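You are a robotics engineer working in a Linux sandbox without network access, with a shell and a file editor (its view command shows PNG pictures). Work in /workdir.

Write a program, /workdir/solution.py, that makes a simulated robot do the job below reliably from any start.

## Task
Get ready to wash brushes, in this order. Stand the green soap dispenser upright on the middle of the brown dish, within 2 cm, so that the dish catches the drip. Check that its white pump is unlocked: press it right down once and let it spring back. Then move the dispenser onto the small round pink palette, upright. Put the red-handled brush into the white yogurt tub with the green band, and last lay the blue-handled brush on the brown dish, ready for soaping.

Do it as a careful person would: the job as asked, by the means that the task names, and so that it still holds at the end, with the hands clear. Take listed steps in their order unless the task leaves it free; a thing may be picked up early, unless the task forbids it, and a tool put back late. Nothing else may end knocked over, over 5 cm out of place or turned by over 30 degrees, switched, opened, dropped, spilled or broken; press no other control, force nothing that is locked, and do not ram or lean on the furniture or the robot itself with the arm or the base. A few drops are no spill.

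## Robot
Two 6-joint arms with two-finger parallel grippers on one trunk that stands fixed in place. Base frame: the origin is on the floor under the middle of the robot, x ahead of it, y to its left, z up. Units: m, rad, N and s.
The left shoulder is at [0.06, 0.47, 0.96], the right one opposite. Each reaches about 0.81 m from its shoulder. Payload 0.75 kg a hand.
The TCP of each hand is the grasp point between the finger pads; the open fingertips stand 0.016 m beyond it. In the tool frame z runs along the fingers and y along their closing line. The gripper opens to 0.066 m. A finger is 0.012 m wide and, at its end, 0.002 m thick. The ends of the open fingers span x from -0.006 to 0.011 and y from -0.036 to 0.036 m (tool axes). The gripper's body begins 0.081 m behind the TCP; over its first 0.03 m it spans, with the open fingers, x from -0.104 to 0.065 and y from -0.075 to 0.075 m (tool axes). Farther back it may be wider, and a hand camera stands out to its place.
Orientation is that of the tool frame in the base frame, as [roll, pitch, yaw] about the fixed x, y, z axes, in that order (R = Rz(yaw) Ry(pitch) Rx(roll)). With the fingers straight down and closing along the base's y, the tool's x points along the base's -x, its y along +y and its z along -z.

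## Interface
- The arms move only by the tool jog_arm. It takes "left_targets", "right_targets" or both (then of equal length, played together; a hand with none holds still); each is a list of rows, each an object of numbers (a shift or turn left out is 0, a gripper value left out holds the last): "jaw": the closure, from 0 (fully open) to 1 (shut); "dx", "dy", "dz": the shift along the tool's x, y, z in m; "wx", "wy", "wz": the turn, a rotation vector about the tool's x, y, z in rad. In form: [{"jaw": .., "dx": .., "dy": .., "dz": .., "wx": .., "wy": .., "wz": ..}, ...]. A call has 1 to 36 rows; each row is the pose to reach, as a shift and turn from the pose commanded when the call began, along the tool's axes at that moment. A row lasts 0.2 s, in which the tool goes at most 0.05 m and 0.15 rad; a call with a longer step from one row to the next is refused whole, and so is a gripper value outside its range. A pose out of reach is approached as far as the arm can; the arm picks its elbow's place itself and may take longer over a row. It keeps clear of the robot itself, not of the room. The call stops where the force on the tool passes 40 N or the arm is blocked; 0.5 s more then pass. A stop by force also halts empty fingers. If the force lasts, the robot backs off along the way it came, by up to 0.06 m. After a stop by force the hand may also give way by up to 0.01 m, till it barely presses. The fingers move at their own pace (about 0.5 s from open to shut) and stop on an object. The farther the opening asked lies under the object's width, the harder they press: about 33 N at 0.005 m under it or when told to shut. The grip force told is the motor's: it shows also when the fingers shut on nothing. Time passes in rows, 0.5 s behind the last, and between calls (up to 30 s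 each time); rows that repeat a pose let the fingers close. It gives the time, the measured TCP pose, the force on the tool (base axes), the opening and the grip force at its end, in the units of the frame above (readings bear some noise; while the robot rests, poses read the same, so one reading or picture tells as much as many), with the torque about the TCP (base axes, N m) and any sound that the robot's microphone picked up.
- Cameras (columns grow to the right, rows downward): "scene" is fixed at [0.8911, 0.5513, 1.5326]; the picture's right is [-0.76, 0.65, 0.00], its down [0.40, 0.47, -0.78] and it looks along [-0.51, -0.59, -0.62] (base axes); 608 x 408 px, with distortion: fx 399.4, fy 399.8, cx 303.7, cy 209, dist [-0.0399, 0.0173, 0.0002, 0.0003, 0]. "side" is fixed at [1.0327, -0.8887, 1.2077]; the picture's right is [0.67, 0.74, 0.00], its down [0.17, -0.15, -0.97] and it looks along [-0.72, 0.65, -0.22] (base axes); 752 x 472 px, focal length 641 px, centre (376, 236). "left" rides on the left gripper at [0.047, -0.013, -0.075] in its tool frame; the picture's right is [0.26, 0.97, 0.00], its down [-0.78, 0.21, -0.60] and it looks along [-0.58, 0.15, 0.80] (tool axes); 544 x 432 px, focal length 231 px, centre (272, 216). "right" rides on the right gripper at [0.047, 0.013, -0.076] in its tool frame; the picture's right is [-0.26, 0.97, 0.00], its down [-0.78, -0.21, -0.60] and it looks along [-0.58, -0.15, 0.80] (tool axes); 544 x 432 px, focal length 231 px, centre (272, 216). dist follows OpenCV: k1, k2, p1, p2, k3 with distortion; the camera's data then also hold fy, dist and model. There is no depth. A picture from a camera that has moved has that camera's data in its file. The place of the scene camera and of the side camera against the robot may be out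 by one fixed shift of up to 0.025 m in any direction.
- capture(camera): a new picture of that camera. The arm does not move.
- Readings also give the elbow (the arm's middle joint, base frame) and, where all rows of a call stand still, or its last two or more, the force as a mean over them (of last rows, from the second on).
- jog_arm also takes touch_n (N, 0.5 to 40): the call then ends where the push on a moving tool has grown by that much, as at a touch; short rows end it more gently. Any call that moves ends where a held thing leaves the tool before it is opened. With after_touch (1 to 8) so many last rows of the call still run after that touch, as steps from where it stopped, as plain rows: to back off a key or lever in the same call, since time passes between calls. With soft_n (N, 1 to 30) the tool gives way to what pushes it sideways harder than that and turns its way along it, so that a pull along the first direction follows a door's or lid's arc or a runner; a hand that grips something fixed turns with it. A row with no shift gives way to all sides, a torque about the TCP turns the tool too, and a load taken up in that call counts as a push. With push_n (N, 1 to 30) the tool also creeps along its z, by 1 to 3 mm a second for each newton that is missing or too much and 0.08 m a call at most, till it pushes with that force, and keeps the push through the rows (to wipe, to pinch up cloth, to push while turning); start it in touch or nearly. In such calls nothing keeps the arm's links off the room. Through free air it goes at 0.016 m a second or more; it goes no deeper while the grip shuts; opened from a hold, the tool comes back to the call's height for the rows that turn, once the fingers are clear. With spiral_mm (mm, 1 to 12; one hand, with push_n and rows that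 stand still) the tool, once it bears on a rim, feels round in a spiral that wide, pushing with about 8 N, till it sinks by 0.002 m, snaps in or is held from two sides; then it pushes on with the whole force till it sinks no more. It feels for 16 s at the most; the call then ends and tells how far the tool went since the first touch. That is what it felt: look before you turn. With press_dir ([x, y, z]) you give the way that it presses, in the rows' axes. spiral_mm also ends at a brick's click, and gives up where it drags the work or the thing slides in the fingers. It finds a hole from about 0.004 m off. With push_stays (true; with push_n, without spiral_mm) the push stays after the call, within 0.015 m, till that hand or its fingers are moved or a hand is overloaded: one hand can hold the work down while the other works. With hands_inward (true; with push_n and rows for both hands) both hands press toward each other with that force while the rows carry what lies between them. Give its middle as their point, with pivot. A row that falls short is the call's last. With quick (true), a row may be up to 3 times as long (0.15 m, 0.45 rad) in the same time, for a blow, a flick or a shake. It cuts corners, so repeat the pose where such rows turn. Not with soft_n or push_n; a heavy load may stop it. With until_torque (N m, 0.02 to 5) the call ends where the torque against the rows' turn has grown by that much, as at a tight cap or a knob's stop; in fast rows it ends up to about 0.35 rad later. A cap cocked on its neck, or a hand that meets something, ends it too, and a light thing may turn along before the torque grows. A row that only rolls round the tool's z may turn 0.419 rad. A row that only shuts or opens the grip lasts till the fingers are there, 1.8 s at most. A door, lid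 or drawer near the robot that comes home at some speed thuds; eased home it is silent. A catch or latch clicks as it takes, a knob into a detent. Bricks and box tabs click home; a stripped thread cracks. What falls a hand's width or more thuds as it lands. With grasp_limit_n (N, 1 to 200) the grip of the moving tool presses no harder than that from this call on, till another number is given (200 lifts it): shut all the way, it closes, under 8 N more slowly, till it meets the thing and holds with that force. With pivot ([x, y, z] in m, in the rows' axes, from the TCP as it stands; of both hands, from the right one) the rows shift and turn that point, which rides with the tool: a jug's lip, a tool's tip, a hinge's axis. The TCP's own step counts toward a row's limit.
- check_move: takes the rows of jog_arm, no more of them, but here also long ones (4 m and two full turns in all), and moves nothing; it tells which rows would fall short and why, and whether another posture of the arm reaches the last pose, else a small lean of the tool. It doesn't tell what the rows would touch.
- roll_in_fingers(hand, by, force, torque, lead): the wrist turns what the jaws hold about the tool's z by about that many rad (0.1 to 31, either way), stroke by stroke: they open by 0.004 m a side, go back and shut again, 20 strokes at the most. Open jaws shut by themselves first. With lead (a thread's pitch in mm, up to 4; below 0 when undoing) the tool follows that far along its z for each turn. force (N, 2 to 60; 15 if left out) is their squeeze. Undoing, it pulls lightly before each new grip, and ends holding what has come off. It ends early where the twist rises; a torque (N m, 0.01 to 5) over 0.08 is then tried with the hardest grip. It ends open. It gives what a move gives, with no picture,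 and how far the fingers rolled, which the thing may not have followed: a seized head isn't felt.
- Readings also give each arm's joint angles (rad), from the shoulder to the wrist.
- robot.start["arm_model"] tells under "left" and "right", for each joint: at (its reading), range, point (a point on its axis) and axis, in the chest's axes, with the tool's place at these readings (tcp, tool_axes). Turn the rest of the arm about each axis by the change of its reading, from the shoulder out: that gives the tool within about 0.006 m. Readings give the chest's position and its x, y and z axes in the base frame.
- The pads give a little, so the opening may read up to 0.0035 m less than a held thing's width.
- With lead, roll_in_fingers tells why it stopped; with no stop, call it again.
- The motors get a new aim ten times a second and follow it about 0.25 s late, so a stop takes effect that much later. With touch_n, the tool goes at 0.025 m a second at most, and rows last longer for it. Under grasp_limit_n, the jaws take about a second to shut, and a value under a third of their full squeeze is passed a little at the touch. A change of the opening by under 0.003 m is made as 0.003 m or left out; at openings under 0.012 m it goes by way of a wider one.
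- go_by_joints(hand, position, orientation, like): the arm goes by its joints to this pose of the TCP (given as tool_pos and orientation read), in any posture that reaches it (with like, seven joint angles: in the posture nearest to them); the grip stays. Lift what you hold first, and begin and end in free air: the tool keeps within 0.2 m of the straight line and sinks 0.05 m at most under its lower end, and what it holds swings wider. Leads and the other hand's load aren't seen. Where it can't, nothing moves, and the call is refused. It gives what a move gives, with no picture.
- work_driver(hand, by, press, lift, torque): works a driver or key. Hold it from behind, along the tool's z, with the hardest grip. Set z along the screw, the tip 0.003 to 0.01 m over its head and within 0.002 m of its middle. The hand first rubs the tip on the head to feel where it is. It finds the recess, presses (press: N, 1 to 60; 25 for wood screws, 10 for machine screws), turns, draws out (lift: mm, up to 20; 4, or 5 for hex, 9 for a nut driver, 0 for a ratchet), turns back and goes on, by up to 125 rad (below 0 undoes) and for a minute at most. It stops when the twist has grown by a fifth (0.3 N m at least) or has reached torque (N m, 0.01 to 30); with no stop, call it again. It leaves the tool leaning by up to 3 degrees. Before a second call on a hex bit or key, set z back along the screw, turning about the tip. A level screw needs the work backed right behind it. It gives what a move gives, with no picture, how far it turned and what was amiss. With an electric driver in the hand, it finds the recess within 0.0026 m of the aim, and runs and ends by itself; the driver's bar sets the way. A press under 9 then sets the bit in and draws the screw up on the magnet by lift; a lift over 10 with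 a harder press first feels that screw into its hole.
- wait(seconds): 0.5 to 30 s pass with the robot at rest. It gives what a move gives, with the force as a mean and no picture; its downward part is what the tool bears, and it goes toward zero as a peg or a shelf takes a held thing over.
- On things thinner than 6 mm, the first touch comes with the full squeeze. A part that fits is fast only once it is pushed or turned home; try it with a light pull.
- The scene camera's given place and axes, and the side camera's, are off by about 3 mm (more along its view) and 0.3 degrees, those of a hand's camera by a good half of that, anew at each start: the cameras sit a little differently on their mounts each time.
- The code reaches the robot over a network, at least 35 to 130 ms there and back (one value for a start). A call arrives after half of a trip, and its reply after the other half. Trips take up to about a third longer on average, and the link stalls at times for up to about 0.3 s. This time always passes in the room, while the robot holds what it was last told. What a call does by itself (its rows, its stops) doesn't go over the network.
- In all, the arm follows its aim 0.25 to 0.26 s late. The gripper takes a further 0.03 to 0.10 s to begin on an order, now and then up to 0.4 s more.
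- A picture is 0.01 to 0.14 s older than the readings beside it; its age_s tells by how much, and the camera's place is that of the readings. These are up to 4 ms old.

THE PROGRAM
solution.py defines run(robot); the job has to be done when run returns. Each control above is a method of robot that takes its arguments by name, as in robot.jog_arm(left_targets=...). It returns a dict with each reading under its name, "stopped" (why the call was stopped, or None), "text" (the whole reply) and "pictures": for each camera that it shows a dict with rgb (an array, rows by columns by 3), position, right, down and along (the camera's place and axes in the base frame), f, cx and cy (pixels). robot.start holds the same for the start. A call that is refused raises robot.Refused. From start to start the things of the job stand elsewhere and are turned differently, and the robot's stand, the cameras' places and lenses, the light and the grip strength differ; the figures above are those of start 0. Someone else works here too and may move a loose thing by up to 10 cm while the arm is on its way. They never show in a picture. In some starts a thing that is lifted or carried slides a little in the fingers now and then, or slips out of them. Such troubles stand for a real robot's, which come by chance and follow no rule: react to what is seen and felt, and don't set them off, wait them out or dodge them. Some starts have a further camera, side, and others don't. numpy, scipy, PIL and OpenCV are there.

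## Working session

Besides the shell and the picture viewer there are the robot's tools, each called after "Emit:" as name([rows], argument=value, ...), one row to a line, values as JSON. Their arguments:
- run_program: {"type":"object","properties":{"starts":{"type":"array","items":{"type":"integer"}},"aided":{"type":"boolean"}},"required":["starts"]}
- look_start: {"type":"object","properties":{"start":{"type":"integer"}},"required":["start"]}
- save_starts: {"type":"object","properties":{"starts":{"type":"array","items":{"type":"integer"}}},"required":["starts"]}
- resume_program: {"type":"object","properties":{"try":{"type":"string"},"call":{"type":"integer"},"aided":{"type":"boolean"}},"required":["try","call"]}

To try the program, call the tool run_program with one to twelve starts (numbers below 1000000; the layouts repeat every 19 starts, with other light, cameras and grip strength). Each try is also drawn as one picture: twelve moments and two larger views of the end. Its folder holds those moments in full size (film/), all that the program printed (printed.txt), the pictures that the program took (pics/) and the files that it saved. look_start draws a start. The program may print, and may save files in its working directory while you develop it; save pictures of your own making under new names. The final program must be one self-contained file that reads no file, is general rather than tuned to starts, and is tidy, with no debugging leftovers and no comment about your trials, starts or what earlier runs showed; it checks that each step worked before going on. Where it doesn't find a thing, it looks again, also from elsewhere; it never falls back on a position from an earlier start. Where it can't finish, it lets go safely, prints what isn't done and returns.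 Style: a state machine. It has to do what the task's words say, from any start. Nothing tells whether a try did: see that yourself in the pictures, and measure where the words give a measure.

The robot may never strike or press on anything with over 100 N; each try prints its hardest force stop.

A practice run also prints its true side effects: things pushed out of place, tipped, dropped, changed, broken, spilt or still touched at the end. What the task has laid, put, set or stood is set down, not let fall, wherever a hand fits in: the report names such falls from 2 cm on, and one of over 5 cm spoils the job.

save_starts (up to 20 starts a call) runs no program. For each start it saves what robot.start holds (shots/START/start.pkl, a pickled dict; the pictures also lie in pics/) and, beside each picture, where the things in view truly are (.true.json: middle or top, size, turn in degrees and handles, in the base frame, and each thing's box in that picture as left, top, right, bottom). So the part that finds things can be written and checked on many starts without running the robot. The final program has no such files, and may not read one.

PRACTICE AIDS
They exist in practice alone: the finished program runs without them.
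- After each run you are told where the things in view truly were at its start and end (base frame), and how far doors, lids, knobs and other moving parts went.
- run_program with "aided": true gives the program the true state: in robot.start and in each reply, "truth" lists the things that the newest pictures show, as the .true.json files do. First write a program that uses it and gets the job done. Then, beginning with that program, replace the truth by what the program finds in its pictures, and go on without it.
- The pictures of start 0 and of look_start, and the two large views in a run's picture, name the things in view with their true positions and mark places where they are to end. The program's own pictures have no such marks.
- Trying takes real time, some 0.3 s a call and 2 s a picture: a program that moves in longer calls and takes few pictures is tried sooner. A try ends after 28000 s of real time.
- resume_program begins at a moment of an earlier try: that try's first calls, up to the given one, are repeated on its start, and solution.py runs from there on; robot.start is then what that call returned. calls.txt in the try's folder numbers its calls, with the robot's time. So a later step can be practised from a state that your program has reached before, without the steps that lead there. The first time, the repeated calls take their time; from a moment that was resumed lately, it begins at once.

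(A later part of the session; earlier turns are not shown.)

```bash
cd /workdir/dev; cat parts/p4*
```

```text
# ---------------------------------------------------------------- models of the things

def rings(*levels, count=40, power=2.0):
    """Points on level rings, each given as (height, radius) or (height, radius in x, radius in y)."""
    x, y = (np.sign(t) * np.abs(t) ** (2 / power) for t in (np.cos(around(count)), np.sin(around(count))))
    return np.vstack([np.c_[level[1] * x, level[-1] * y, np.full(count, level[0])] for level in levels])


def rod(*sections, power=2.0):
    """Points on cross-sections along x, each given as (x, half width, half height)."""
    return rings(*sections, count=16, power=power)[:, [2, 0, 1]]


def outline(parts, frame, view):
    """Points along the visible edges of convex parts: places, pixels, outward normals and the part of each."""
    hulls, found = [], []
    for points, _ in parts:
        points = apply(frame, points)
        points = points[(points - view.frame[:3, 3]) @ view.frame[:3, 2] > 0.015]
        if len(points) < 8:
            return None
        pixels = view.project(points)
        corners = cv2.convexHull(pixels.astype(np.float32), returnPoints=False).ravel()
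        corners = np.r_[corners, corners[0]]
        sides = np.diff(pixels[corners], axis=0)
        normals = sides[:, ::-1] * [1, -1] / (norm(sides)[:, None] + 1e-9)
        hulls.append((pixels[corners[:-1]], normals, norm(points.mean(0) - view.frame[:3, 3])))
        lengths = np.r_[0, np.cumsum(norm(sides))]
        count = int(np.clip(lengths[-1] / 2.5, 8, 110))
        at = np.interp((np.arange(count) + 0.5) / count * lengths[-1], lengths, np.arange(len(lengths)))
        side = np.minimum(at.astype(int), len(sides) - 1)
        share = (at - side)[:, None]
        found.append((points[corners[side]] * (1 - share) + points[corners[side + 1]] * share, normals[side]))
    places, normals = (np.vstack(column) for column in zip(*found))
    owner = np.repeat(np.arange(len(parts)), [len(f[0]) for f in found])
    pixels = view.project(places)
    keep = view.shows(pixels + 3 * normals) & view.shows(pixels - 3 * normals)
    keep &= np.array([bool(colours) for _, colours in parts])[owner]
    for k, (corners, sides, distance) in enumerate(hulls):
        inside = (((pixels + normals)[:, None] - corners) * sides).sum(-1).max(1) < 0
        hides = np.array([j != k and (distance < hulls[j][2] or parts[j][1][:1] == parts[k][1][:1])
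                          for j in range(len(parts))])
        keep &= ~(inside & hides[owner])
    return (places[keep], pixels[keep], normals[keep], owner[keep]) if keep.sum() > 5 else None


def find_edges(parts, view, pixels, normals, owner, reach):
    """For each outline point: how far out the edge lies, how sure that is, and if it is clear of the robot."""
    steps = np.arange(-np.ceil(reach) - 3, np.ceil(reach) + 3.1, 0.5)
    line = pixels[:, None] + steps[:, None] * normals[:, None]
    profile = view.sample(view.rgb, line)
    slope = norm(profile[:, 7:-5] - profile[:, 5:-7])
    match = np.zeros_like(slope)
    for k in np.unique(owner):
        mine = [view.match(colour, line[owner == k]) for colour in parts[k][1]]
        inner = np.array([np.maximum(m[:, 2:-10], m[:, 4:-8]) for m in mine])
        outer = np.array([(m[:, 10:-2] + m[:, 12:]) / 2 for m in mine])
        match[owner == k] = (inner * (1 - outer)).max(0) * (1 - 0.6 * outer.max(0))
    match *= ramp(slope, 4, 12)
    merit = match * slope * np.exp(-0.7 * (steps[6:-6] / reach) ** 2)
    merit[:, 1:-1] *= (slope[:, 1:-1] >= slope[:, :-2]) & (slope[:, 1:-1] >= slope[:, 2:])
    best, rows = merit[:, 1:-1].argmax(1) + 1, np.arange(len(merit))
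    before, peak, after = (slope[rows, best + k] for k in (-1, 0, 1))
    offsets = steps[6:-6][best] + 0.25 * np.clip((before - after) / (before + after - 2 * peak - 1e-6), -1, 1)
    robot = view.match('robot', line)
    sure = match[rows, best] * (merit[rows, best] > 0) * (1 - 0.7 * robot[rows, best + 11])
    return offsets, sure, robot[:, len(steps) // 2 - 3] < 0.5


Fit = collections.namedtuple('Fit', 'frame grade')


def prefer(fit, rival):
    """A fit, unless its rival is clearly better."""
    return rival if rival.grade > fit.grade + 0.08 else fit


class Thing:
    """A thing of the job: its shape for seeing and for keeping clear, and where it was last seen."""

    GOOD_GRADE = 0.62                                   # enough where the thing is expected
    SURE_GRADE = 0.75                                   # needed anywhere else
    SHARP_GRADE = 0.9                                   # needed to correct a known place by a little
    SLID = (0.02, 0.02, 0.001, 0.005, 0.005, 0.2)       # slack of a fit for a thing that rests level
    LOOSE = (0.02, 0.02, 0.006, 0.08, 0.08, 0.2)        # and for one that may lean
    name = ''
    parts = ()                  # convex point sets with their colours; those without any only hide others
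    probes = ()                 # for the search: (points, colours, weight[, cap])
    solids = ()                 # upright prisms with round ends: (middle x, half length, radius, bottom, top)
    hollow = None               # (radius, floor) of the room inside
    wall = None                 # (radius, height) of what hides other things
    rests = (np.eye(4),)        # the ways it may rest on something level
    leanings = ()               # and against something low
    turns = 1                   # how many headings to try in a search

    def __init__(self, others):
        self.others = others
        self.frame, self.seen = None, False
        self.decoys = np.zeros(CELLS.shape[:2], bool)       # where the table itself has the thing's colour

    @property
    def place(self):
        return self.frame[:3, 3]

    def skin(self):
        return np.vstack([rings((z, radius), count=8) + (x, 0, 0) for middle, half, radius, bottom, top in self.solids
                          for x in np.linspace(middle - half, middle + half, int(half / 0.012) + 1)
                          for z in np.linspace(bottom, top, int((top - bottom) / 0.04) + 2)])

    def distance(self, points):
        """From each point to the thing's surface."""
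        x, y, z = np.moveaxis(apply(inverse(self.frame), points), -1, 0)
        gaps = np.array([(np.hypot(np.maximum(np.abs(x - middle) - half, 0), y) - radius,
                          np.maximum(bottom - z, z - top)) for middle, half, radius, bottom, top in self.solids])
        outer = (np.linalg.norm(np.maximum(gaps, 0), axis=1) + np.minimum(gaps.max(1), 0)).min(0)
        if self.hollow:
            return np.maximum(outer, np.minimum(self.hollow[0] - np.hypot(x, y), z - self.hollow[1]))
        return outer

    def hides(self, points, sights):
        """Which lines of sight, from points to a camera, pass through the thing."""
        radius, height = self.wall
        rise = np.maximum(sights[..., 2:], 1e-4)
        if self.frame[2, 2] < 0.9:
            middle = apply(self.frame, height / 2 * UP)
            return self.distance(points + sights * np.clip((middle[2] - points[..., 2:]) / rise, 0, 1)) < 0.01
        start = (points - self.place)[..., :2]
        level = sights[..., :2] * np.clip((self.place[2] + height - points[..., 2:]) / rise, 0, 1)
        nearest = np.clip(-(start * level).sum(-1) / (norm(level) ** 2 + 1e-9), 0, 1)[..., None]
        return (norm(start + nearest * level) < radius) & (np.maximum(norm(start), norm(start + level)) > radius)

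    def hidden(self, points, view):
        """Which points lie behind another thing."""
        hidden = np.zeros(points.shape[:-1], bool)
        for other in self.others:
            if other is not self and other.wall and other.frame is not None:
                hidden |= other.hides(points, view.frame[:3, 3] - points)
        return hidden

    def visible(self, points, view):
        """The pixels of points, and how far each is in plain sight."""
        pixels = view.project(points)
        return pixels, (view.shows(pixels) & ~self.hidden(points, view)) * (1 - view.match('robot', pixels))

    def sightings(self, frame, views):
        """How many pictures would show the thing in a pose."""
        return sum(self.visible(apply(frame, self.probes[0][0])[None], view)[1].mean() for view in views)

    def likeness(self, frames, views, probes=None):
        """For each of many poses, how well the colours in the pictures fit the thing."""
        if len(frames) > 2000:
            return np.concatenate([self.likeness(half, views, probes) for half in np.array_split(frames, 2)])
        total = np.zeros(len(frames))
        for points, colours, weight, *cap in probes or self.probes:
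            places = points @ frames[:, :3, :3].transpose(0, 2, 1) + frames[:, None, :3, 3]
            matched, seen = 0.0, 0.0
            for view in views:
                pixels, visible = self.visible(places, view)
                match = np.max([view.match(colour, pixels) for colour in colours], axis=0)
                matched, seen = matched + (match * visible).mean(1), seen + visible.mean(1)
            total += np.minimum(weight * matched / np.maximum(seen, 0.5), min(cap, default=1))
        return total

    def fit_outline(self, parts, guess, views, slack, about=None):
        """The pose near a guess that best explains the edges, and the share of the outline that was found.

        slack is how far the pose may shift and turn, in the axes of about or else in the base axes.
        """
        about = pose(place=guess[:3, 3]) if about is None else about
        motion = np.kron(np.eye(2), about[:3, :3].T)
        motion[:3, 3:] = about[:3, :3].T @ np.cross(np.eye(3), about[:3, 3] - guess[:3, 3]).T
        frame, prior = guess, motion.T @ np.diag(np.asarray(slack) ** -2.0) @ motion
        for reach in (0.014, 0.008, 0.004, 0.002, 0.002):
            normal, pull, found, looked = prior.copy(), prior @ gap(frame, guess), 0.0, 0.06
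            for view in views:
                edge = outline(parts, frame, view)
                if edge is None:
                    continue
                places, pixels, normals, owner = edge
                scale = view.focal[0] / np.median((places - view.frame[:3, 3]) @ view.frame[:3, 2])
                span = np.clip(reach * scale, 2.5, 45)
                offsets, sure, shown = find_edges(parts, view, pixels, normals, owner, span)
                shown &= ~self.hidden(places, view)
                by_shift = ((view.project(places + np.eye(3)[:, None] * 1e-4) - pixels) * normals).sum(-1).T / 1e-4
                rows = np.hstack([by_shift, np.cross(places - frame[:3, 3], by_shift)])
                noise = np.hypot(0.5, 0.0005 * scale)
                weight = sure * shown / (1 + (offsets / max(span / 3, noise)) ** 2) / noise ** 2
                weight *= min(0.5, 15 / (sure[shown].sum() + 1))
                normal += rows.T @ (rows * weight[:, None])
                pull += rows.T @ (offsets * weight)
                found += ((sure > 0.15) & (np.abs(offsets) < 2.5 * noise) & shown).sum() / (shown.sum() + 40)
                looked += shown.sum() / (shown.sum() + 40)
            frame = nudged(frame, np.linalg.solve(normal, pull))
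        return frame, found / looked

    def fit(self, guess, views, slack, about=None):
        """The pose near a guess, with a grade for how well it fits (about 1 when well)."""
        frame, share = self.fit_outline(self.parts, guess, views, slack, about)
        return Fit(frame, 0.6 * share + 0.6 * self.likeness(frame[None], views)[0])

    def bed(self, spots):
        """The height of what the thing would rest on at spots of the table."""
        return np.full(len(spots), TABLE_Z)

    def at_rest(self, frame):
        """The nearest pose in which the thing rests level."""
        level = pose(rot_z(heading(frame[:, 0])), np.r_[frame[:2, 3], self.bed(frame[None, :2, 3])])
        return min((level @ rest for rest in self.rests), key=lambda rest: apart(rest, frame, 0.1))

    def fit_resting(self, guess, views):
        frame, grade = self.fit(self.at_rest(guess), views, self.SLID)
        return Fit(self.at_rest(frame), grade)

    def best_fit(self, frames, views, fit):
        """The best fit from the few of many poses that look most like the thing."""
        scores = self.likeness(frames, views) if len(frames) else np.zeros(0)
        guesses = []
        for k in np.argsort(-scores)[:600]:
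            if len(guesses) < 5 and scores[k] > 0.3 and all(apart(frames[k], guess, 0.05) > 0.025 for guess in guesses):
                guesses.append(frames[k])
        return max((fit(guess, views) for guess in guesses), key=lambda found: found.grade, default=Fit(None, 0))

    def candidates(self, views):
        """Poses on the table at which the thing's main colour shows."""
        spots = np.mgrid[AREA[0] + 0.05:AREA[1] - 0.1:0.008, AREA[2] + 0.05:AREA[3] - 0.05:0.008].reshape(2, -1).T
        spots = np.c_[spots, self.bed(spots)]
        middle, found = self.probes[0][0].mean(0), []
        for rest in (*self.rests, *self.leanings):
            rest = shifted(rest, -apply(rest, middle) * [1, 1, 0])
            frames = np.tile(rest, (len(spots), 1, 1))
            frames[:, :3, 3] += spots
            key = [(middle[None], self.probes[0][1], 1)] if self.turns > 1 else self.probes[:1]
            likely = spots[self.likeness(frames, views, key) > 0.3]
            for yaw in around(self.turns):
                found.append(np.tile(pose(rot_z(yaw)) @ rest, (len(likely), 1, 1)))
                found[-1][:, :3, 3] += likely
        return np.concatenate(found)

    def search(self, views, within):
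        """The best fit within a distance of where the thing was; in doubt, it has not been turned round."""
        frames = self.candidates(views)
        if self.frame is None:
            return self.best_fit(frames, views, self.fit_resting)
        frames = frames[norm(frames[:, :2, 3] - self.place[:2]) < within]
        alike = frames[:, :3, 0] @ self.frame[:3, 0] > 0
        return prefer(*(self.best_fit(frames[chosen], views, self.fit_resting) for chosen in (alike, ~alike)))

    def has_left(self, frame, tolerance=0.015):
        return apart(frame, self.frame, 0.04 if self.turns > 1 else 0) > tolerance

    def adopt(self, fit):
        self.seen = fit.grade >= self.GOOD_GRADE
        if self.seen:
            self.frame = fit.frame

    def find(self, views, within=0.13):
        """Look for the thing where it was; if that place is in sight and the thing is not surely there, round about."""
        fit, in_sight = Fit(None, 0), True
        if self.frame is not None:
            fit = self.fit_resting(self.frame, views)
            if self.has_left(fit.frame):
                fit = fit if fit.grade >= self.SURE_GRADE else Fit(None, 0)
            elif fit.grade < self.SHARP_GRADE:
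                fit = Fit(self.frame, fit.grade)
            in_sight = self.sightings(self.frame, views) > 0.5
        if fit.grade < self.SURE_GRADE and (in_sight or not self.seen):
            other = self.search(views, within)
            if other.grade >= self.SURE_GRADE:
                fit = prefer(fit, other)
        self.adopt(fit)


# The tool's pose in the frame of the thing. A makeshift grasp is used only where no other will do.
Grasp = collections.namedtuple('Grasp', 'tool cost makeshift')


class Load(Thing):
    """A thing that gets carried."""

    SHARP_GRADE = Thing.GOOD_GRADE
    width, opening, weight = 0.0, OPENING, 0.0      # at the grasp; of the fingers before it; in N
    droop = 0.0                                     # how far it turns in the fingers when lifted on its side
    grasps = ()

    def width_at(self, point):
        return self.width

    def fills(self, arm):
        """Whether the fingers have stopped at a width that the thing has where they are."""
        return self.width - 0.006 < arm.width < self.width_at(apply(inverse(self.frame), arm.tool[:3, 3])) + 0.004

    def bed_on(self, base):
        return base.FLOOR

    def bed(self, spots):
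        bases = [other for other in self.others if not isinstance(other, Load) and other.frame is not None]
        return super().bed(spots) + sum(self.bed_on(base) * (norm(spots - base.place[:2]) < 0.04) for base in bases)

    def fit_resting(self, guess, views):
        leaning = self.fit(guess, views, self.LOOSE)
        return prefer(super().fit_resting(leaning.frame, views), leaning)

    def find_in_hand(self, views, tool):
        """Look for the thing between the fingers, where it may have slid or swung."""
        fit_held = functools.partial(self.fit, slack=(0.01, 0.002, 0.01, 0.02, 0.15, 0.02), about=tool)
        fit = fit_held(self.frame, views)
        if fit.grade < self.SURE_GRADE:
            hold, slides = inverse(tool) @ self.frame, np.linspace(-0.04, 0.04, 11)
            frames = [tool @ pose(rot_y(swing), (x, 0, z)) @ hold
                      for swing in np.linspace(-1.2, 1.2, 31) for x in slides for z in slides]
            fit = prefer(fit, self.best_fit(np.array(frames), views, fit_held))
        self.adopt(fit)


class Dish(Thing):
    name = 'brown dish'
    SURE_GRADE = 0.9
    FLOOR, RIM = 0.007, 0.026
    SHADES = ('brown', 'umber')
    parts = [(rings((.0235, .0647)), SHADES)]
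    probes = [(rings((.023, .054), (.023, .035), count=14), SHADES, 0.85),
              (rings((.02, .085), count=16), SHADES, -0.7), (rings((.02, .085), count=16), ('wood',), 0.25)]
    solids = [(0, 0, .065, 0, RIM)]
    hollow = (.052, .016)


class Palette(Thing):
    name = 'pink palette'
    FLOOR = RIM = 0.012
    parts = [(rings((0, .043), (.0115, .05)), ('pink',))]
    probes = [(rings((.01, .044), (.01, .03), count=12), ('pink',), 1), (rings((.01, .065), count=12), ('pink',), -1)]
    solids = [(0, 0, .05, 0, RIM)]


class Tub(Thing):
    name = 'yogurt tub'
    FLOOR, RIM = 0.004, 0.128
    parts = [(rings((.004, .0445), (.022, .0458)), ('olive',)), (rings((.121, .056), (.127, .056)), ('white',)),
             (rings((.024, .049), (.118, .052)), ())]
    probes = [(rings((RIM, .047), (RIM, .03), count=12), ('grey',), 0.7),
              (rings((RIM, .072), count=16), ('grey',), -0.3),
              (rings((.08, .02), count=6), ('green',), -0.7), (rings((.013, .045), count=24), ('olive',), 1.4, 0.45)]
    solids = [(0, 0, .056, 0, RIM)]
    hollow = (.046, FLOOR)
    wall = (.054, RIM)


class Dispenser(Load):
    """Its frame stands on the middle of its base, with x along the spout."""

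    name = 'soap dispenser'
    COLLAR, TOP, STROKE = 0.1247, 0.165, 0.013
    width, opening, weight = 0.031, OPENING, 3.0
    droop = 0.5
    parts = [(np.vstack([rings((0, .0335, .0205), (.001, .0355, .0225), (.006, .0378, .0246), (.02, .0385, .0253),
                               (.0703, .038, .0249), (.0803, .0358, .0226), power=2.7),
                         rings((.0903, .0283, .0186), power=2.35), rings((.1003, .0186, .0155), (.108, .012))]),
              ('green', 'white')),
             (rings((.105, .012), (.1176, .012), count=24), ('green',)),
             (rings((.1176, width / 2), (.1318, width / 2), count=24), ('white',)),
             (np.array([(x, side * y, z) for z in (.1553, .1633) for side in (1, -1)
                        for x, y in ((-.011, .0065), (-.007, .011), (.0075, .011), (.038, .0045))]), ('white',))]
    probes = [(rings((.08, .028, .016), (.095, .014, .01), count=8), ('green',), 0.55),
              (rings((.015, .03, .017), (.045, .03, .017), count=8), ('green', 'white'), 0.25),
              (np.array([(0, 0, COLLAR), (0, 0, .16), (.015, 0, .16), (.03, 0, .16)]), ('white',), 0.25),
              (np.array([(-.022, 0, .16), (-.032, 0, .16)]), ('white',), -0.06),
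              (rings((.07, .055, .043), count=12), ('green',), -0.15)]
    solids = [(0, .014, .025, 0, .085), (0, .01, .019, .085, .1), (0, 0, .016, .1, .135), (.015, .015, .01, .153, TOP)]
    wall = (.035, .1)
    rests = [np.eye(4)] + [pose(rot_x(side * np.pi / 2), (0, 0, .025)) for side in (1, -1)]
    turns = 24

    def fit_resting(self, guess, views):
        """One that lies may lie on anything. To a single camera, it looks much like one that stands nearer."""
        fit = super().fit_resting(guess, views)
        if fit.frame[2, 2] > 0.7:
            return fit
        frame, grade = self.fit(fit.frame, views, self.LOOSE)
        return Fit(frame, grade - 0.3 * (self.sightings(frame, views) < 1.5))

    def pump_is_up(self, views):
        halfway = self.frame @ pose(place=-self.STROKE / 2 * UP)
        head, _ = self.fit_outline(self.parts[-1:], halfway, views, (0.001, 0.001, 0.01, 0.005, 0.005, 0.1))
        return head[2, 3] > halfway[2, 3] - 0.001

    def grasps(self):
        """By the collar, from every side on which the fingers miss the spout. Level fingers pass under it.

        For one that has fallen over, the hand may also point toward the head, be rolled over or stay back a little.
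        """
        fans = (0, 165, 1), (10, 105, 0), (20, 90, 0), (30, 75, 0), (42, 60, 0), (-12, 165, 1)
        sides = [(pitch, yaw, cost) for pitch, widest, cost in fans for yaw in [*range(-widest, widest + 1, 15), 180]]
        sides += [(pitch, side * yaw, 1) for pitch in (-24, -36) for yaw in (70, 90, 110) for side in (1, -1)]
        found = []
        for (pitch, yaw, cost), (roll, back) in itertools.product(sides, ((0, 0), (np.pi, 0), (0, 0.008))):
            tool = pose(pointing(yaw * DEG, pitch * DEG, roll), self.COLLAR * UP) @ pose(place=-back * UP)
            cost += abs(pitch - 20) / 50 + max(0, abs(yaw) - 90) / 100 + 200 * back
            found.append(Grasp(tool, cost, pitch < 0 or roll > 0 or back > 0))
        return found


class Brush(Load):
    """Its frame lies at its middle, with x toward the bristles."""

    SURE_GRADE = 0.88
    HALF, RADIUS = 0.1, 0.006
    FERRULE, FERRULE_WIDTH = 0.042, 0.023           # from this x on, the fingers meet the ferrule
    width, opening, weight = 0.013, 0.036, 0.0
    solids = [(-.025, .069, .007, -RADIUS, RADIUS), (.075, .013, .013, -RADIUS, RADIUS)]
    rests = [pose(place=(0, 0, RADIUS))]
    leanings = [pose(rot_y(side * 10 * DEG), (0, 0, .023)) for side in (1, -1)]
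    turns = 72

    def __init__(self, others, colour):
        def line(start, end, count, y=0.0):
            return np.linspace((start, y, 0), (end, y, 0), count)

        super().__init__(others)
        self.name, self.colour = f'{colour} brush', colour
        self.parts = [(rod((-self.HALF, .0057, .005), (.05, .0073, .0057), power=2.6), (colour,)),
                      (rod((.05, .011, .004), (.071, .0118, .0038), power=8), ('white',))]
        self.probes = [(line(-.092, .042, 12), (colour,), 0.8), (line(.057, .065, 2), ('white',), 0.25),
                       (np.vstack([line(-.09, .04, 6, y) for y in (-.017, .017)]), (colour,), -0.4),
                       (line(.06, .095, 4), (colour,), -0.5), (line(-.13, -.112, 2), (colour,), -0.15)]

    def width_at(self, point):
        return self.FERRULE_WIDTH if point[0] > self.FERRULE else self.width

    def bed_on(self, base):
        return base.RIM

    def map_decoys(self, views):
        """Note where else the handle's colour shows, as on a strip of tape."""
        sights = [self.visible(CELLS, view) for view in views]
        votes = sum((view.match(self.colour, pixels) - 0.4) * visible for view, (pixels, visible) in zip(views, sights))
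        self.decoys |= ndimage.binary_dilation((votes > 0) & (self.distance(CELLS) > 0.015))

    def fit_resting(self, guess, views):
        """A handle that lies all along in front of decoys is doubted."""
        frame, grade = super().fit_resting(guess, views)
        handle, masked, seen = apply(frame, self.probes[0][0])[None], 0.0, 1e-6
        for view in views:
            pixels, visible = self.visible(handle, view)
            masked += (look_up(self.decoys, view.at_height(view.rays(pixels), TABLE_Z)) * visible).sum()
            seen += visible.sum()
        return Fit(frame, grade - 0.3 * ramp(masked / seen, 0.6, 0.9))

    def grasps(self):
        """Across the handle or, at need, the ferrule: from above, leaning along the brush.

        The fingertips end just short of its under side, or beyond it where there is room.
        """
        found = []
        for x, yaw, pitch, depth in itertools.product((-.087, -.07, -.035, -.015, 0, .025, .061), (0, np.pi),
                                                      (46, 56, 66, 78, 90, 102), (0.005, 0.012)):
            axes = pointing(yaw, pitch * DEG)
            lowest = min(axes[2] @ (corner, 0, FINGERTIP[2]) for corner in FINGER_END)
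            found.append(Grasp(pose(axes, (x, 0, 0) - (depth + lowest) / axes[2, 2] * axes[:, 2]),
                               150 * x ** 2 + ((pitch - 88) / 35) ** 2 - 100 * depth, x > self.FERRULE or pitch < 50))
        return found
```

```bash
cd /workdir/dev; cat parts/p5*
```

```text
# ---------------------------------------------------------------- planning

class Room:
    """What the arms have to keep clear of: the table, the things of the job and whatever else stands there."""

    LEVELS = 25                 # the height of the tallest clutter, in cells

    def __init__(self, things):
        self.things = things
        self.table = np.zeros(CELLS.shape[:2], bool)
        self.clutter = np.zeros(self.table.shape + (2 * self.LEVELS,), bool)
        self.clutter_gap = np.ones(self.clutter.shape)

    @staticmethod
    def votes(points, views, mask_of):
        """In how many pictures each point lies within a mask."""
        pixels = [view.project(points) for view in views]
        return np.sum([view.shows(at) & (view.sample(mask_of(view), at) > 0.5) for view, at in zip(views, pixels)], 0)

    def map_clutter(self, views):
        """Find the table's extent, and where something unknown hides it from every camera."""
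        bare = self.votes(CELLS, views, lambda view: view.bare)
        in_sight = self.votes(CELLS, views, lambda view: np.uint8(view.colours['robot'] < 128)) > 1
        self.table = np.outer(np.maximum.accumulate((bare > 1).mean(1) > 0.2), (bare > 0).mean(0) > 0.15)
        inner = ndimage.binary_erosion(self.table, np.ones((5, 13)))
        unknown = np.all([thing.distance(CELLS) > 0.015 for thing in self.things], 0)
        covered = ndimage.binary_opening(inner & in_sight & unknown & (bare == 0), np.ones((3, 3)))
        self.clutter[covered, :self.LEVELS] = True
        self.carve(views)

    def carve(self, views):
        """Space is free from where a camera has seen bare table through it upward."""
        covered = self.clutter.any(-1)
        if covered.any():
            columns = CELLS[covered][:, None] + np.arange(self.LEVELS)[:, None] * CELL * UP
            seen_through = self.votes(columns, views, lambda view: view.bare)
            self.clutter[covered, :self.LEVELS] &= np.cumsum(seen_through, axis=1) == 0
        self.clutter_gap[:] = (ndimage.distance_transform_edt(~self.clutter) - 1.5) * CELL if self.clutter.any() else 1

    def gaps(self, points, ignored=()):
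        """From each point to the nearest thing that stands on the table."""
        known = [thing for thing in self.things if thing not in ignored and thing.frame is not None]
        return np.min([look_up(self.clutter_gap, points)] + [thing.distance(points) for thing in known], 0)

    def clearance(self, spheres, ignored=()):
        """The least free room round each set of spheres. Fingertips may just reach the table."""
        points = spheres[..., :3]
        return (np.minimum(self.gaps(points, ignored), points[..., 2] - TABLE_Z + 0.006) - spheres[..., 3]).min(-1)

    def lift(self, spheres, ignored):
        """How far spheres have to rise to be free."""
        height = 0.0
        while height < 0.5 and (lack := -self.clearance(spheres + (0, 0, height, 0), ignored)) > 0:
            height += max(lack, 0.004) + 1e-4
        return height

    def has_space(self, thing, frame, margin=0.025):
        skin = apply(frame, thing.skin)
        return (look_up(self.table, skin - (0.02, 0, 0)).all() and look_up(thing.decoys, skin).mean() < 0.4
                and self.gaps(skin, [thing]).min() > margin)


Goal = collections.namedtuple('Goal', 'frame cost')
Plan = collections.namedtuple('Plan', 'arm grasp approach carry goal retreat')


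class Planner:
    """Chooses arms, grasps and paths. Paths are arrays of joint readings."""

    # Joint range kept for corrections after a closer look, from the best choice (elbow well bent) to the last resort.
    AMPLE, FAIR, SCANT = np.array([.2, .2, .65, .2, .2, .2]), 0.17, 0.06
    STAND_OFF = 0.07

    def __init__(self, arms, room):
        self.arms, self.room = arms, room
        self.failed = []                                    # plans whose grasp did not work in the present step

    def clearance(self, arm, path, width, ignored=()):
        """For each posture, the least free room to the table, the things and the other arm."""
        bodies = np.array([arm.kinematics.body(q, width) for q in path])
        other = self.arms[OTHER[arm.hand]].body()
        return np.minimum(self.room.clearance(bodies, ignored), [self.between(body, other) - 0.02 for body in bodies])

    @staticmethod
    def between(spheres, others):
        return (cdist(spheres[:, :3], others[:, :3]) - spheres[:, 3:] - others[:, 3]).min()

    @staticmethod
    def strain(arm, q):
        return 2 * np.exp(-arm.kinematics.margins(q) / 0.25).sum() + 20 * max(0, 1.1 - q[2]) ** 2

    def doubt(self, arm, grasp):
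        return 1.5 * sum(plan.arm is arm and apart(plan.grasp, grasp, 0.05) < 0.02 for plan in self.failed)

    def transit(self, arm, goal):
        """A free path for the empty hand, or None."""
        def raised(q, angle):
            return q - (0, angle, 0, 0, 0, 0)

        start, fallback = arm.q, None
        arches = [[raised(start, a), raised(goal, b)] for a, b in ((.12, .12), (0, .3), (.3, 0), (.3, .3), (.5, .5))]
        for route in [[], *arches, [raised(start, 0.3), arm.rest, raised(goal, 0.3)], [arm.rest]]:
            stops = [start, *route, goal]
            path = np.vstack([np.linspace(a, b, int(np.abs((b - a) * [1, 1, 1, .4, .4, .25]).max() / 0.04) + 2)
                              for a, b in zip(stops, stops[1:])])
            room = self.clearance(arm, path, OPENING)
            way = np.r_[0, np.cumsum(norm(np.diff([arm.kinematics.tool(q)[:3, 3] for q in path], axis=0)))]
            wanted = np.minimum(0.025, np.minimum(room[0] + 0.15 * way, room[-1] + 0.15 * (way[-1] - way)) - 0.004)
            if (room >= wanted).all():
                return path
            if fallback is None and (room >= np.minimum(wanted, 0.005)).all():
                fallback = path
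        return fallback

    def way_out(self, arm, tool, width, thing, reserve):
        """The straight path back from a tool frame at a thing, and its cost; or None."""
        path = arm.kinematics.line(tool, shifted(tool, -self.STAND_OFF * tool[:3, 2]), reserve)
        if path is None or (arm.kinematics.margins(path[0]) < reserve).any():
            return None
        bodies = np.array([arm.kinematics.body(q, width) for q in path])
        if self.room.clearance(bodies, [thing]).min() < (0 if np.any(reserve) else -0.003):
            return None
        room = (self.room.gaps(bodies[..., :3], [thing]) - bodies[..., 3]).min()
        return path, max(self.strain(arm, q) for q in path) + 1.5 * ramp(room, 0.015, 0)

    def carry(self, arm, thing, grasp, start, end, reserve):
        """A low path that takes the held thing from one posture to just above another, and its cost."""
        kinematics, hold = arm.kinematics, inverse(grasp)
        first, last = kinematics.tool(start), kinematics.tool(end)
        skin = apply(hold, thing.skin)
        spheres = np.vstack([np.c_[skin, 0.012 + 0.05 * norm(skin)], hand_spheres(thing.width) + (0, 0, 0, 0.005)])

        def lift(tool):
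            places = apply(tool, spheres[:, :3])
            places[:len(skin), 2] -= thing.droop * norm((tool @ hold)[:2, 2]) * norm(skin)
            return self.room.lift(np.c_[places, spheres[:, 3]], [thing])

        # What lies against something tall is first drawn away from it.
        aside = min([np.zeros(3), *rings((0, 0.03), count=8)],
                    key=lambda shift: lift(shifted(first, shift)) + 2 * norm(shift))
        origin = first[:3, 3] + aside
        across = last[:3, 3] - origin
        shares = np.linspace(0, 1, int(max(norm(across) / 0.02, np.abs(end - start).max() / 0.12)) + 2)
        options = []
        for bow in (0, 0.07, -0.07, 0.15, -0.15):
            tools = []
            for share in shares:
                axes = kinematics.tool(start + share * (end - start))[:3, :3]
                upward = axes @ (first[2, :3] + share * (last[2, :3] - first[2, :3]))
                hinge = np.cross(upward, UP)
                tool = pose(rot_of(hinge / (norm(hinge) + 1e-9) * np.arctan2(norm(hinge), upward[2])) @ axes,
                            origin + share * across + bow * np.sin(np.pi * share) * rot_z(heading(across))[:, 1])
                tool[2, 3] -= apply(tool, skin)[:, 2].min() - TABLE_Z
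                tools.append(shifted(tool, lift(tool) * UP))
            tools = np.array(tools)
            heights = np.array([apply(tool, skin)[:, 2].min() for tool in tools])
            rows_apart = np.abs(np.subtract.outer(range(len(tools)), range(len(tools))))
            tools[:, 2, 3] += (heights - 0.015 * np.maximum(rows_apart - 1, 0)).max(1) - heights
            rise, over = kinematics.line(first, tools[0]), kinematics.track(tools, np.maximum(reserve - 0.08, 0))
            if rise is not None and over is not None and kinematics.line(tools[-1], last) is not None:
                climb = max(0, heights.max() - max(heights[0], heights[-1]) - 0.02)
                cost = 20 * climb + 2 * abs(bow) + max(self.strain(arm, q) for q in over)
                options.append((cost, np.vstack([rise, over])))
                if climb < 0.02:
                    break
        return min(options, key=lambda option: option[0], default=(np.inf, None))

    def pickups(self, thing, frame, reserve, makeshift=False):
        """The ways to take a thing that lies at a frame, as (cost, arm, grasp, approach)."""
        found, grasps = [], [grasp for grasp in thing.grasps if makeshift or not grasp.makeshift]
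        for arm, grasp in itertools.product(self.arms.values(), grasps):
            if way := self.way_out(arm, frame @ grasp.tool, thing.opening, thing, reserve):
                found.append((grasp.cost + way[1] + self.doubt(arm, grasp.tool), arm, grasp.tool, way[0][::-1]))
        return found

    def delivery(self, thing, pickups, goals, reserve):
        """The best plan that joins one of the pickups to one of the goals, or None."""
        options = []
        for (cost, arm, grasp, approach), goal in itertools.product(pickups, goals):
            q = arm.kinematics.joints(goal.frame @ grasp)
            if (arm.kinematics.margins(q) >= reserve).all():
                cost += goal.cost + 0.15 * np.abs(q - approach[-1]).sum()
                options.append((cost + self.strain(arm, q), cost, Plan(arm, grasp, approach, None, goal.frame, None)))
        reachable = []
        for _, cost, plan in sorted(options, key=lambda option: option[0]):
            if way := self.way_out(plan.arm, plan.goal @ plan.grasp, thing.opening, thing, reserve):
                reachable.append((cost + way[1], plan._replace(retreat=way[0])))
            if len(reachable) == 40:
                break
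        complete = []
        for cost, plan in sorted(reachable, key=lambda option: option[0]):
            extra, carry = self.carry(plan.arm, thing, plan.grasp, plan.approach[-1], plan.retreat[0], reserve)
            if carry is not None:
                complete.append((cost + extra, plan._replace(carry=carry)))
            if len(complete) == 12 or extra < 1:
                break
        return min(complete, key=lambda option: option[0], default=(0, None))[1]

    def free_spots(self, thing, near):
        """For each free place on the table, nearest first, the goals that set the thing there, upright or as it is."""
        spots = np.mgrid[0.34:0.7:0.04, -0.4:0.41:0.04, TABLE_Z:TABLE_Z + 1].reshape(3, -1).T
        rests = [thing.rests[0]] + [rest for rest in thing.rests[1:] if rest[2, :3] @ thing.frame[2, :3] > 0.7]
        for spot in spots[np.argsort(norm(spots[:, :2] - near[:2]))]:
            frames = [pose(rot_z(yaw), spot) @ rest for yaw in around(12) for rest in rests]
            if goals := [Goal(frame, 0) for frame in frames if self.room.has_space(thing, frame)]:
                yield goals

    def stopover(self, thing, pickups, goals, reserve):
        """A plan that sets the thing down where a second grasp, by either hand, can take it to a goal."""
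        if not pickups or not any(self.pickups(thing, goal.frame, reserve + 0.03) for goal in goals):
            return None
        for spot in itertools.islice(self.free_spots(thing, np.array([0.42, 0.3 * thing.place[1]])), 30):
            onward = []
            for frame, _ in spot:
                again = self.pickups(thing, frame, reserve + 0.03)
                if len(again) > 2 and self.delivery(thing, again, goals, reserve + 0.03):
                    onward.append(Goal(frame, 5 / len(again)))
            if plan := self.delivery(thing, pickups, onward, reserve):
                return plan
        return None

    def transfer(self, thing, goals):
        """A plan that brings the thing to a goal or on its way there, and whether it goes all the way."""
        choices = (self.AMPLE, False), (self.FAIR, False), (self.FAIR, True), (self.SCANT, True), (0, True)
        for reserve, makeshift in choices:
            pickups = self.pickups(thing, thing.frame, reserve, makeshift)
            if plan := self.delivery(thing, pickups, goals, reserve):
                return plan, True
            if plan := self.stopover(thing, pickups, goals, reserve):
                return plan, False
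        raise Setback(f'no way was found to move the {thing.name}')

    def press(self, dispenser):
        """The best plan that sets shut fingertips on the pump."""
        options = []
        for arm, yaw, pitch in itertools.product(self.arms.values(), around(24), (20, 30, 40, 50)):
            grasp = pose(pointing(yaw, pitch * DEG), dispenser.TOP * UP) @ pose(place=-FINGERTIP)
            pressed = arm.kinematics.joints(shifted(dispenser.frame @ grasp, -0.05 * UP))
            way = self.way_out(arm, shifted(dispenser.frame @ grasp, 0.012 * UP), 0, dispenser, self.SCANT)
            if way and arm.kinematics.margins(pressed).min() > self.SCANT:
                give = np.abs(arm.kinematics.levers(pressed) / arm.STIFFNESS)[3:].sum()
                cramped = ramp(arm.kinematics.margins(np.vstack([pressed, way[0]])).min(), 0.35, 0)
                options.append((way[1] + abs(pitch - 30) / 40 + 300 * give + 5 * cramped + self.doubt(arm, grasp),
                                Plan(arm, grasp, way[0][::-1], way[0][:1], dispenser.frame, way[0])))
        if not options:
            raise Setback('no way was found to press the pump')
        return min(options, key=lambda option: option[0])[1]

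    def lookout(self, plan, target, elsewhere=False):
        """A path for the idle arm to where it sees a point of the other's work without being in its way."""
        arm = self.arms[OTHER[plan.arm.hand]]
        postures = np.vstack([plan.approach, plan.carry, plan.retreat])
        sweep = np.vstack([plan.arm.kinematics.body(q, 0)[-30:] for q in postures[::2]])
        working = plan.arm.kinematics.body(plan.carry[-1], 0)
        facing = heading(target - arm.kinematics.shoulder)
        for distance, turn, pitch in itertools.product((0.32, 0.4, 0.5), (0, 25, -25, 50, -50), (40, 28, 55)):
            yaw = facing + turn * DEG
            sight = pointing(yaw, pitch * DEG)[:, 2]
            tool = pose(pointing(yaw, (pitch + 18) * DEG), target - distance * sight) @ pose(place=-CAMERA)
            if elsewhere and apart(tool, arm.tool, 0) < 0.1:
                continue
            q = arm.kinematics.joints(tool)
            ray = np.c_[target - np.linspace(0.08, distance, 12)[:, None] * sight, np.full(12, 0.02)]
            if (arm.kinematics.margins(q).min() > self.FAIR and self.clearance(arm, [q], OPENING)[0] > 0.04
                    and self.between(arm.kinematics.body(q, OPENING), sweep) > 0.07
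                    and min(self.between(ray, working), self.room.clearance(ray)) > 0
                    and (path := self.transit(arm, q)) is not None):
                return path
        return self.transit(arm, arm.rest)
```

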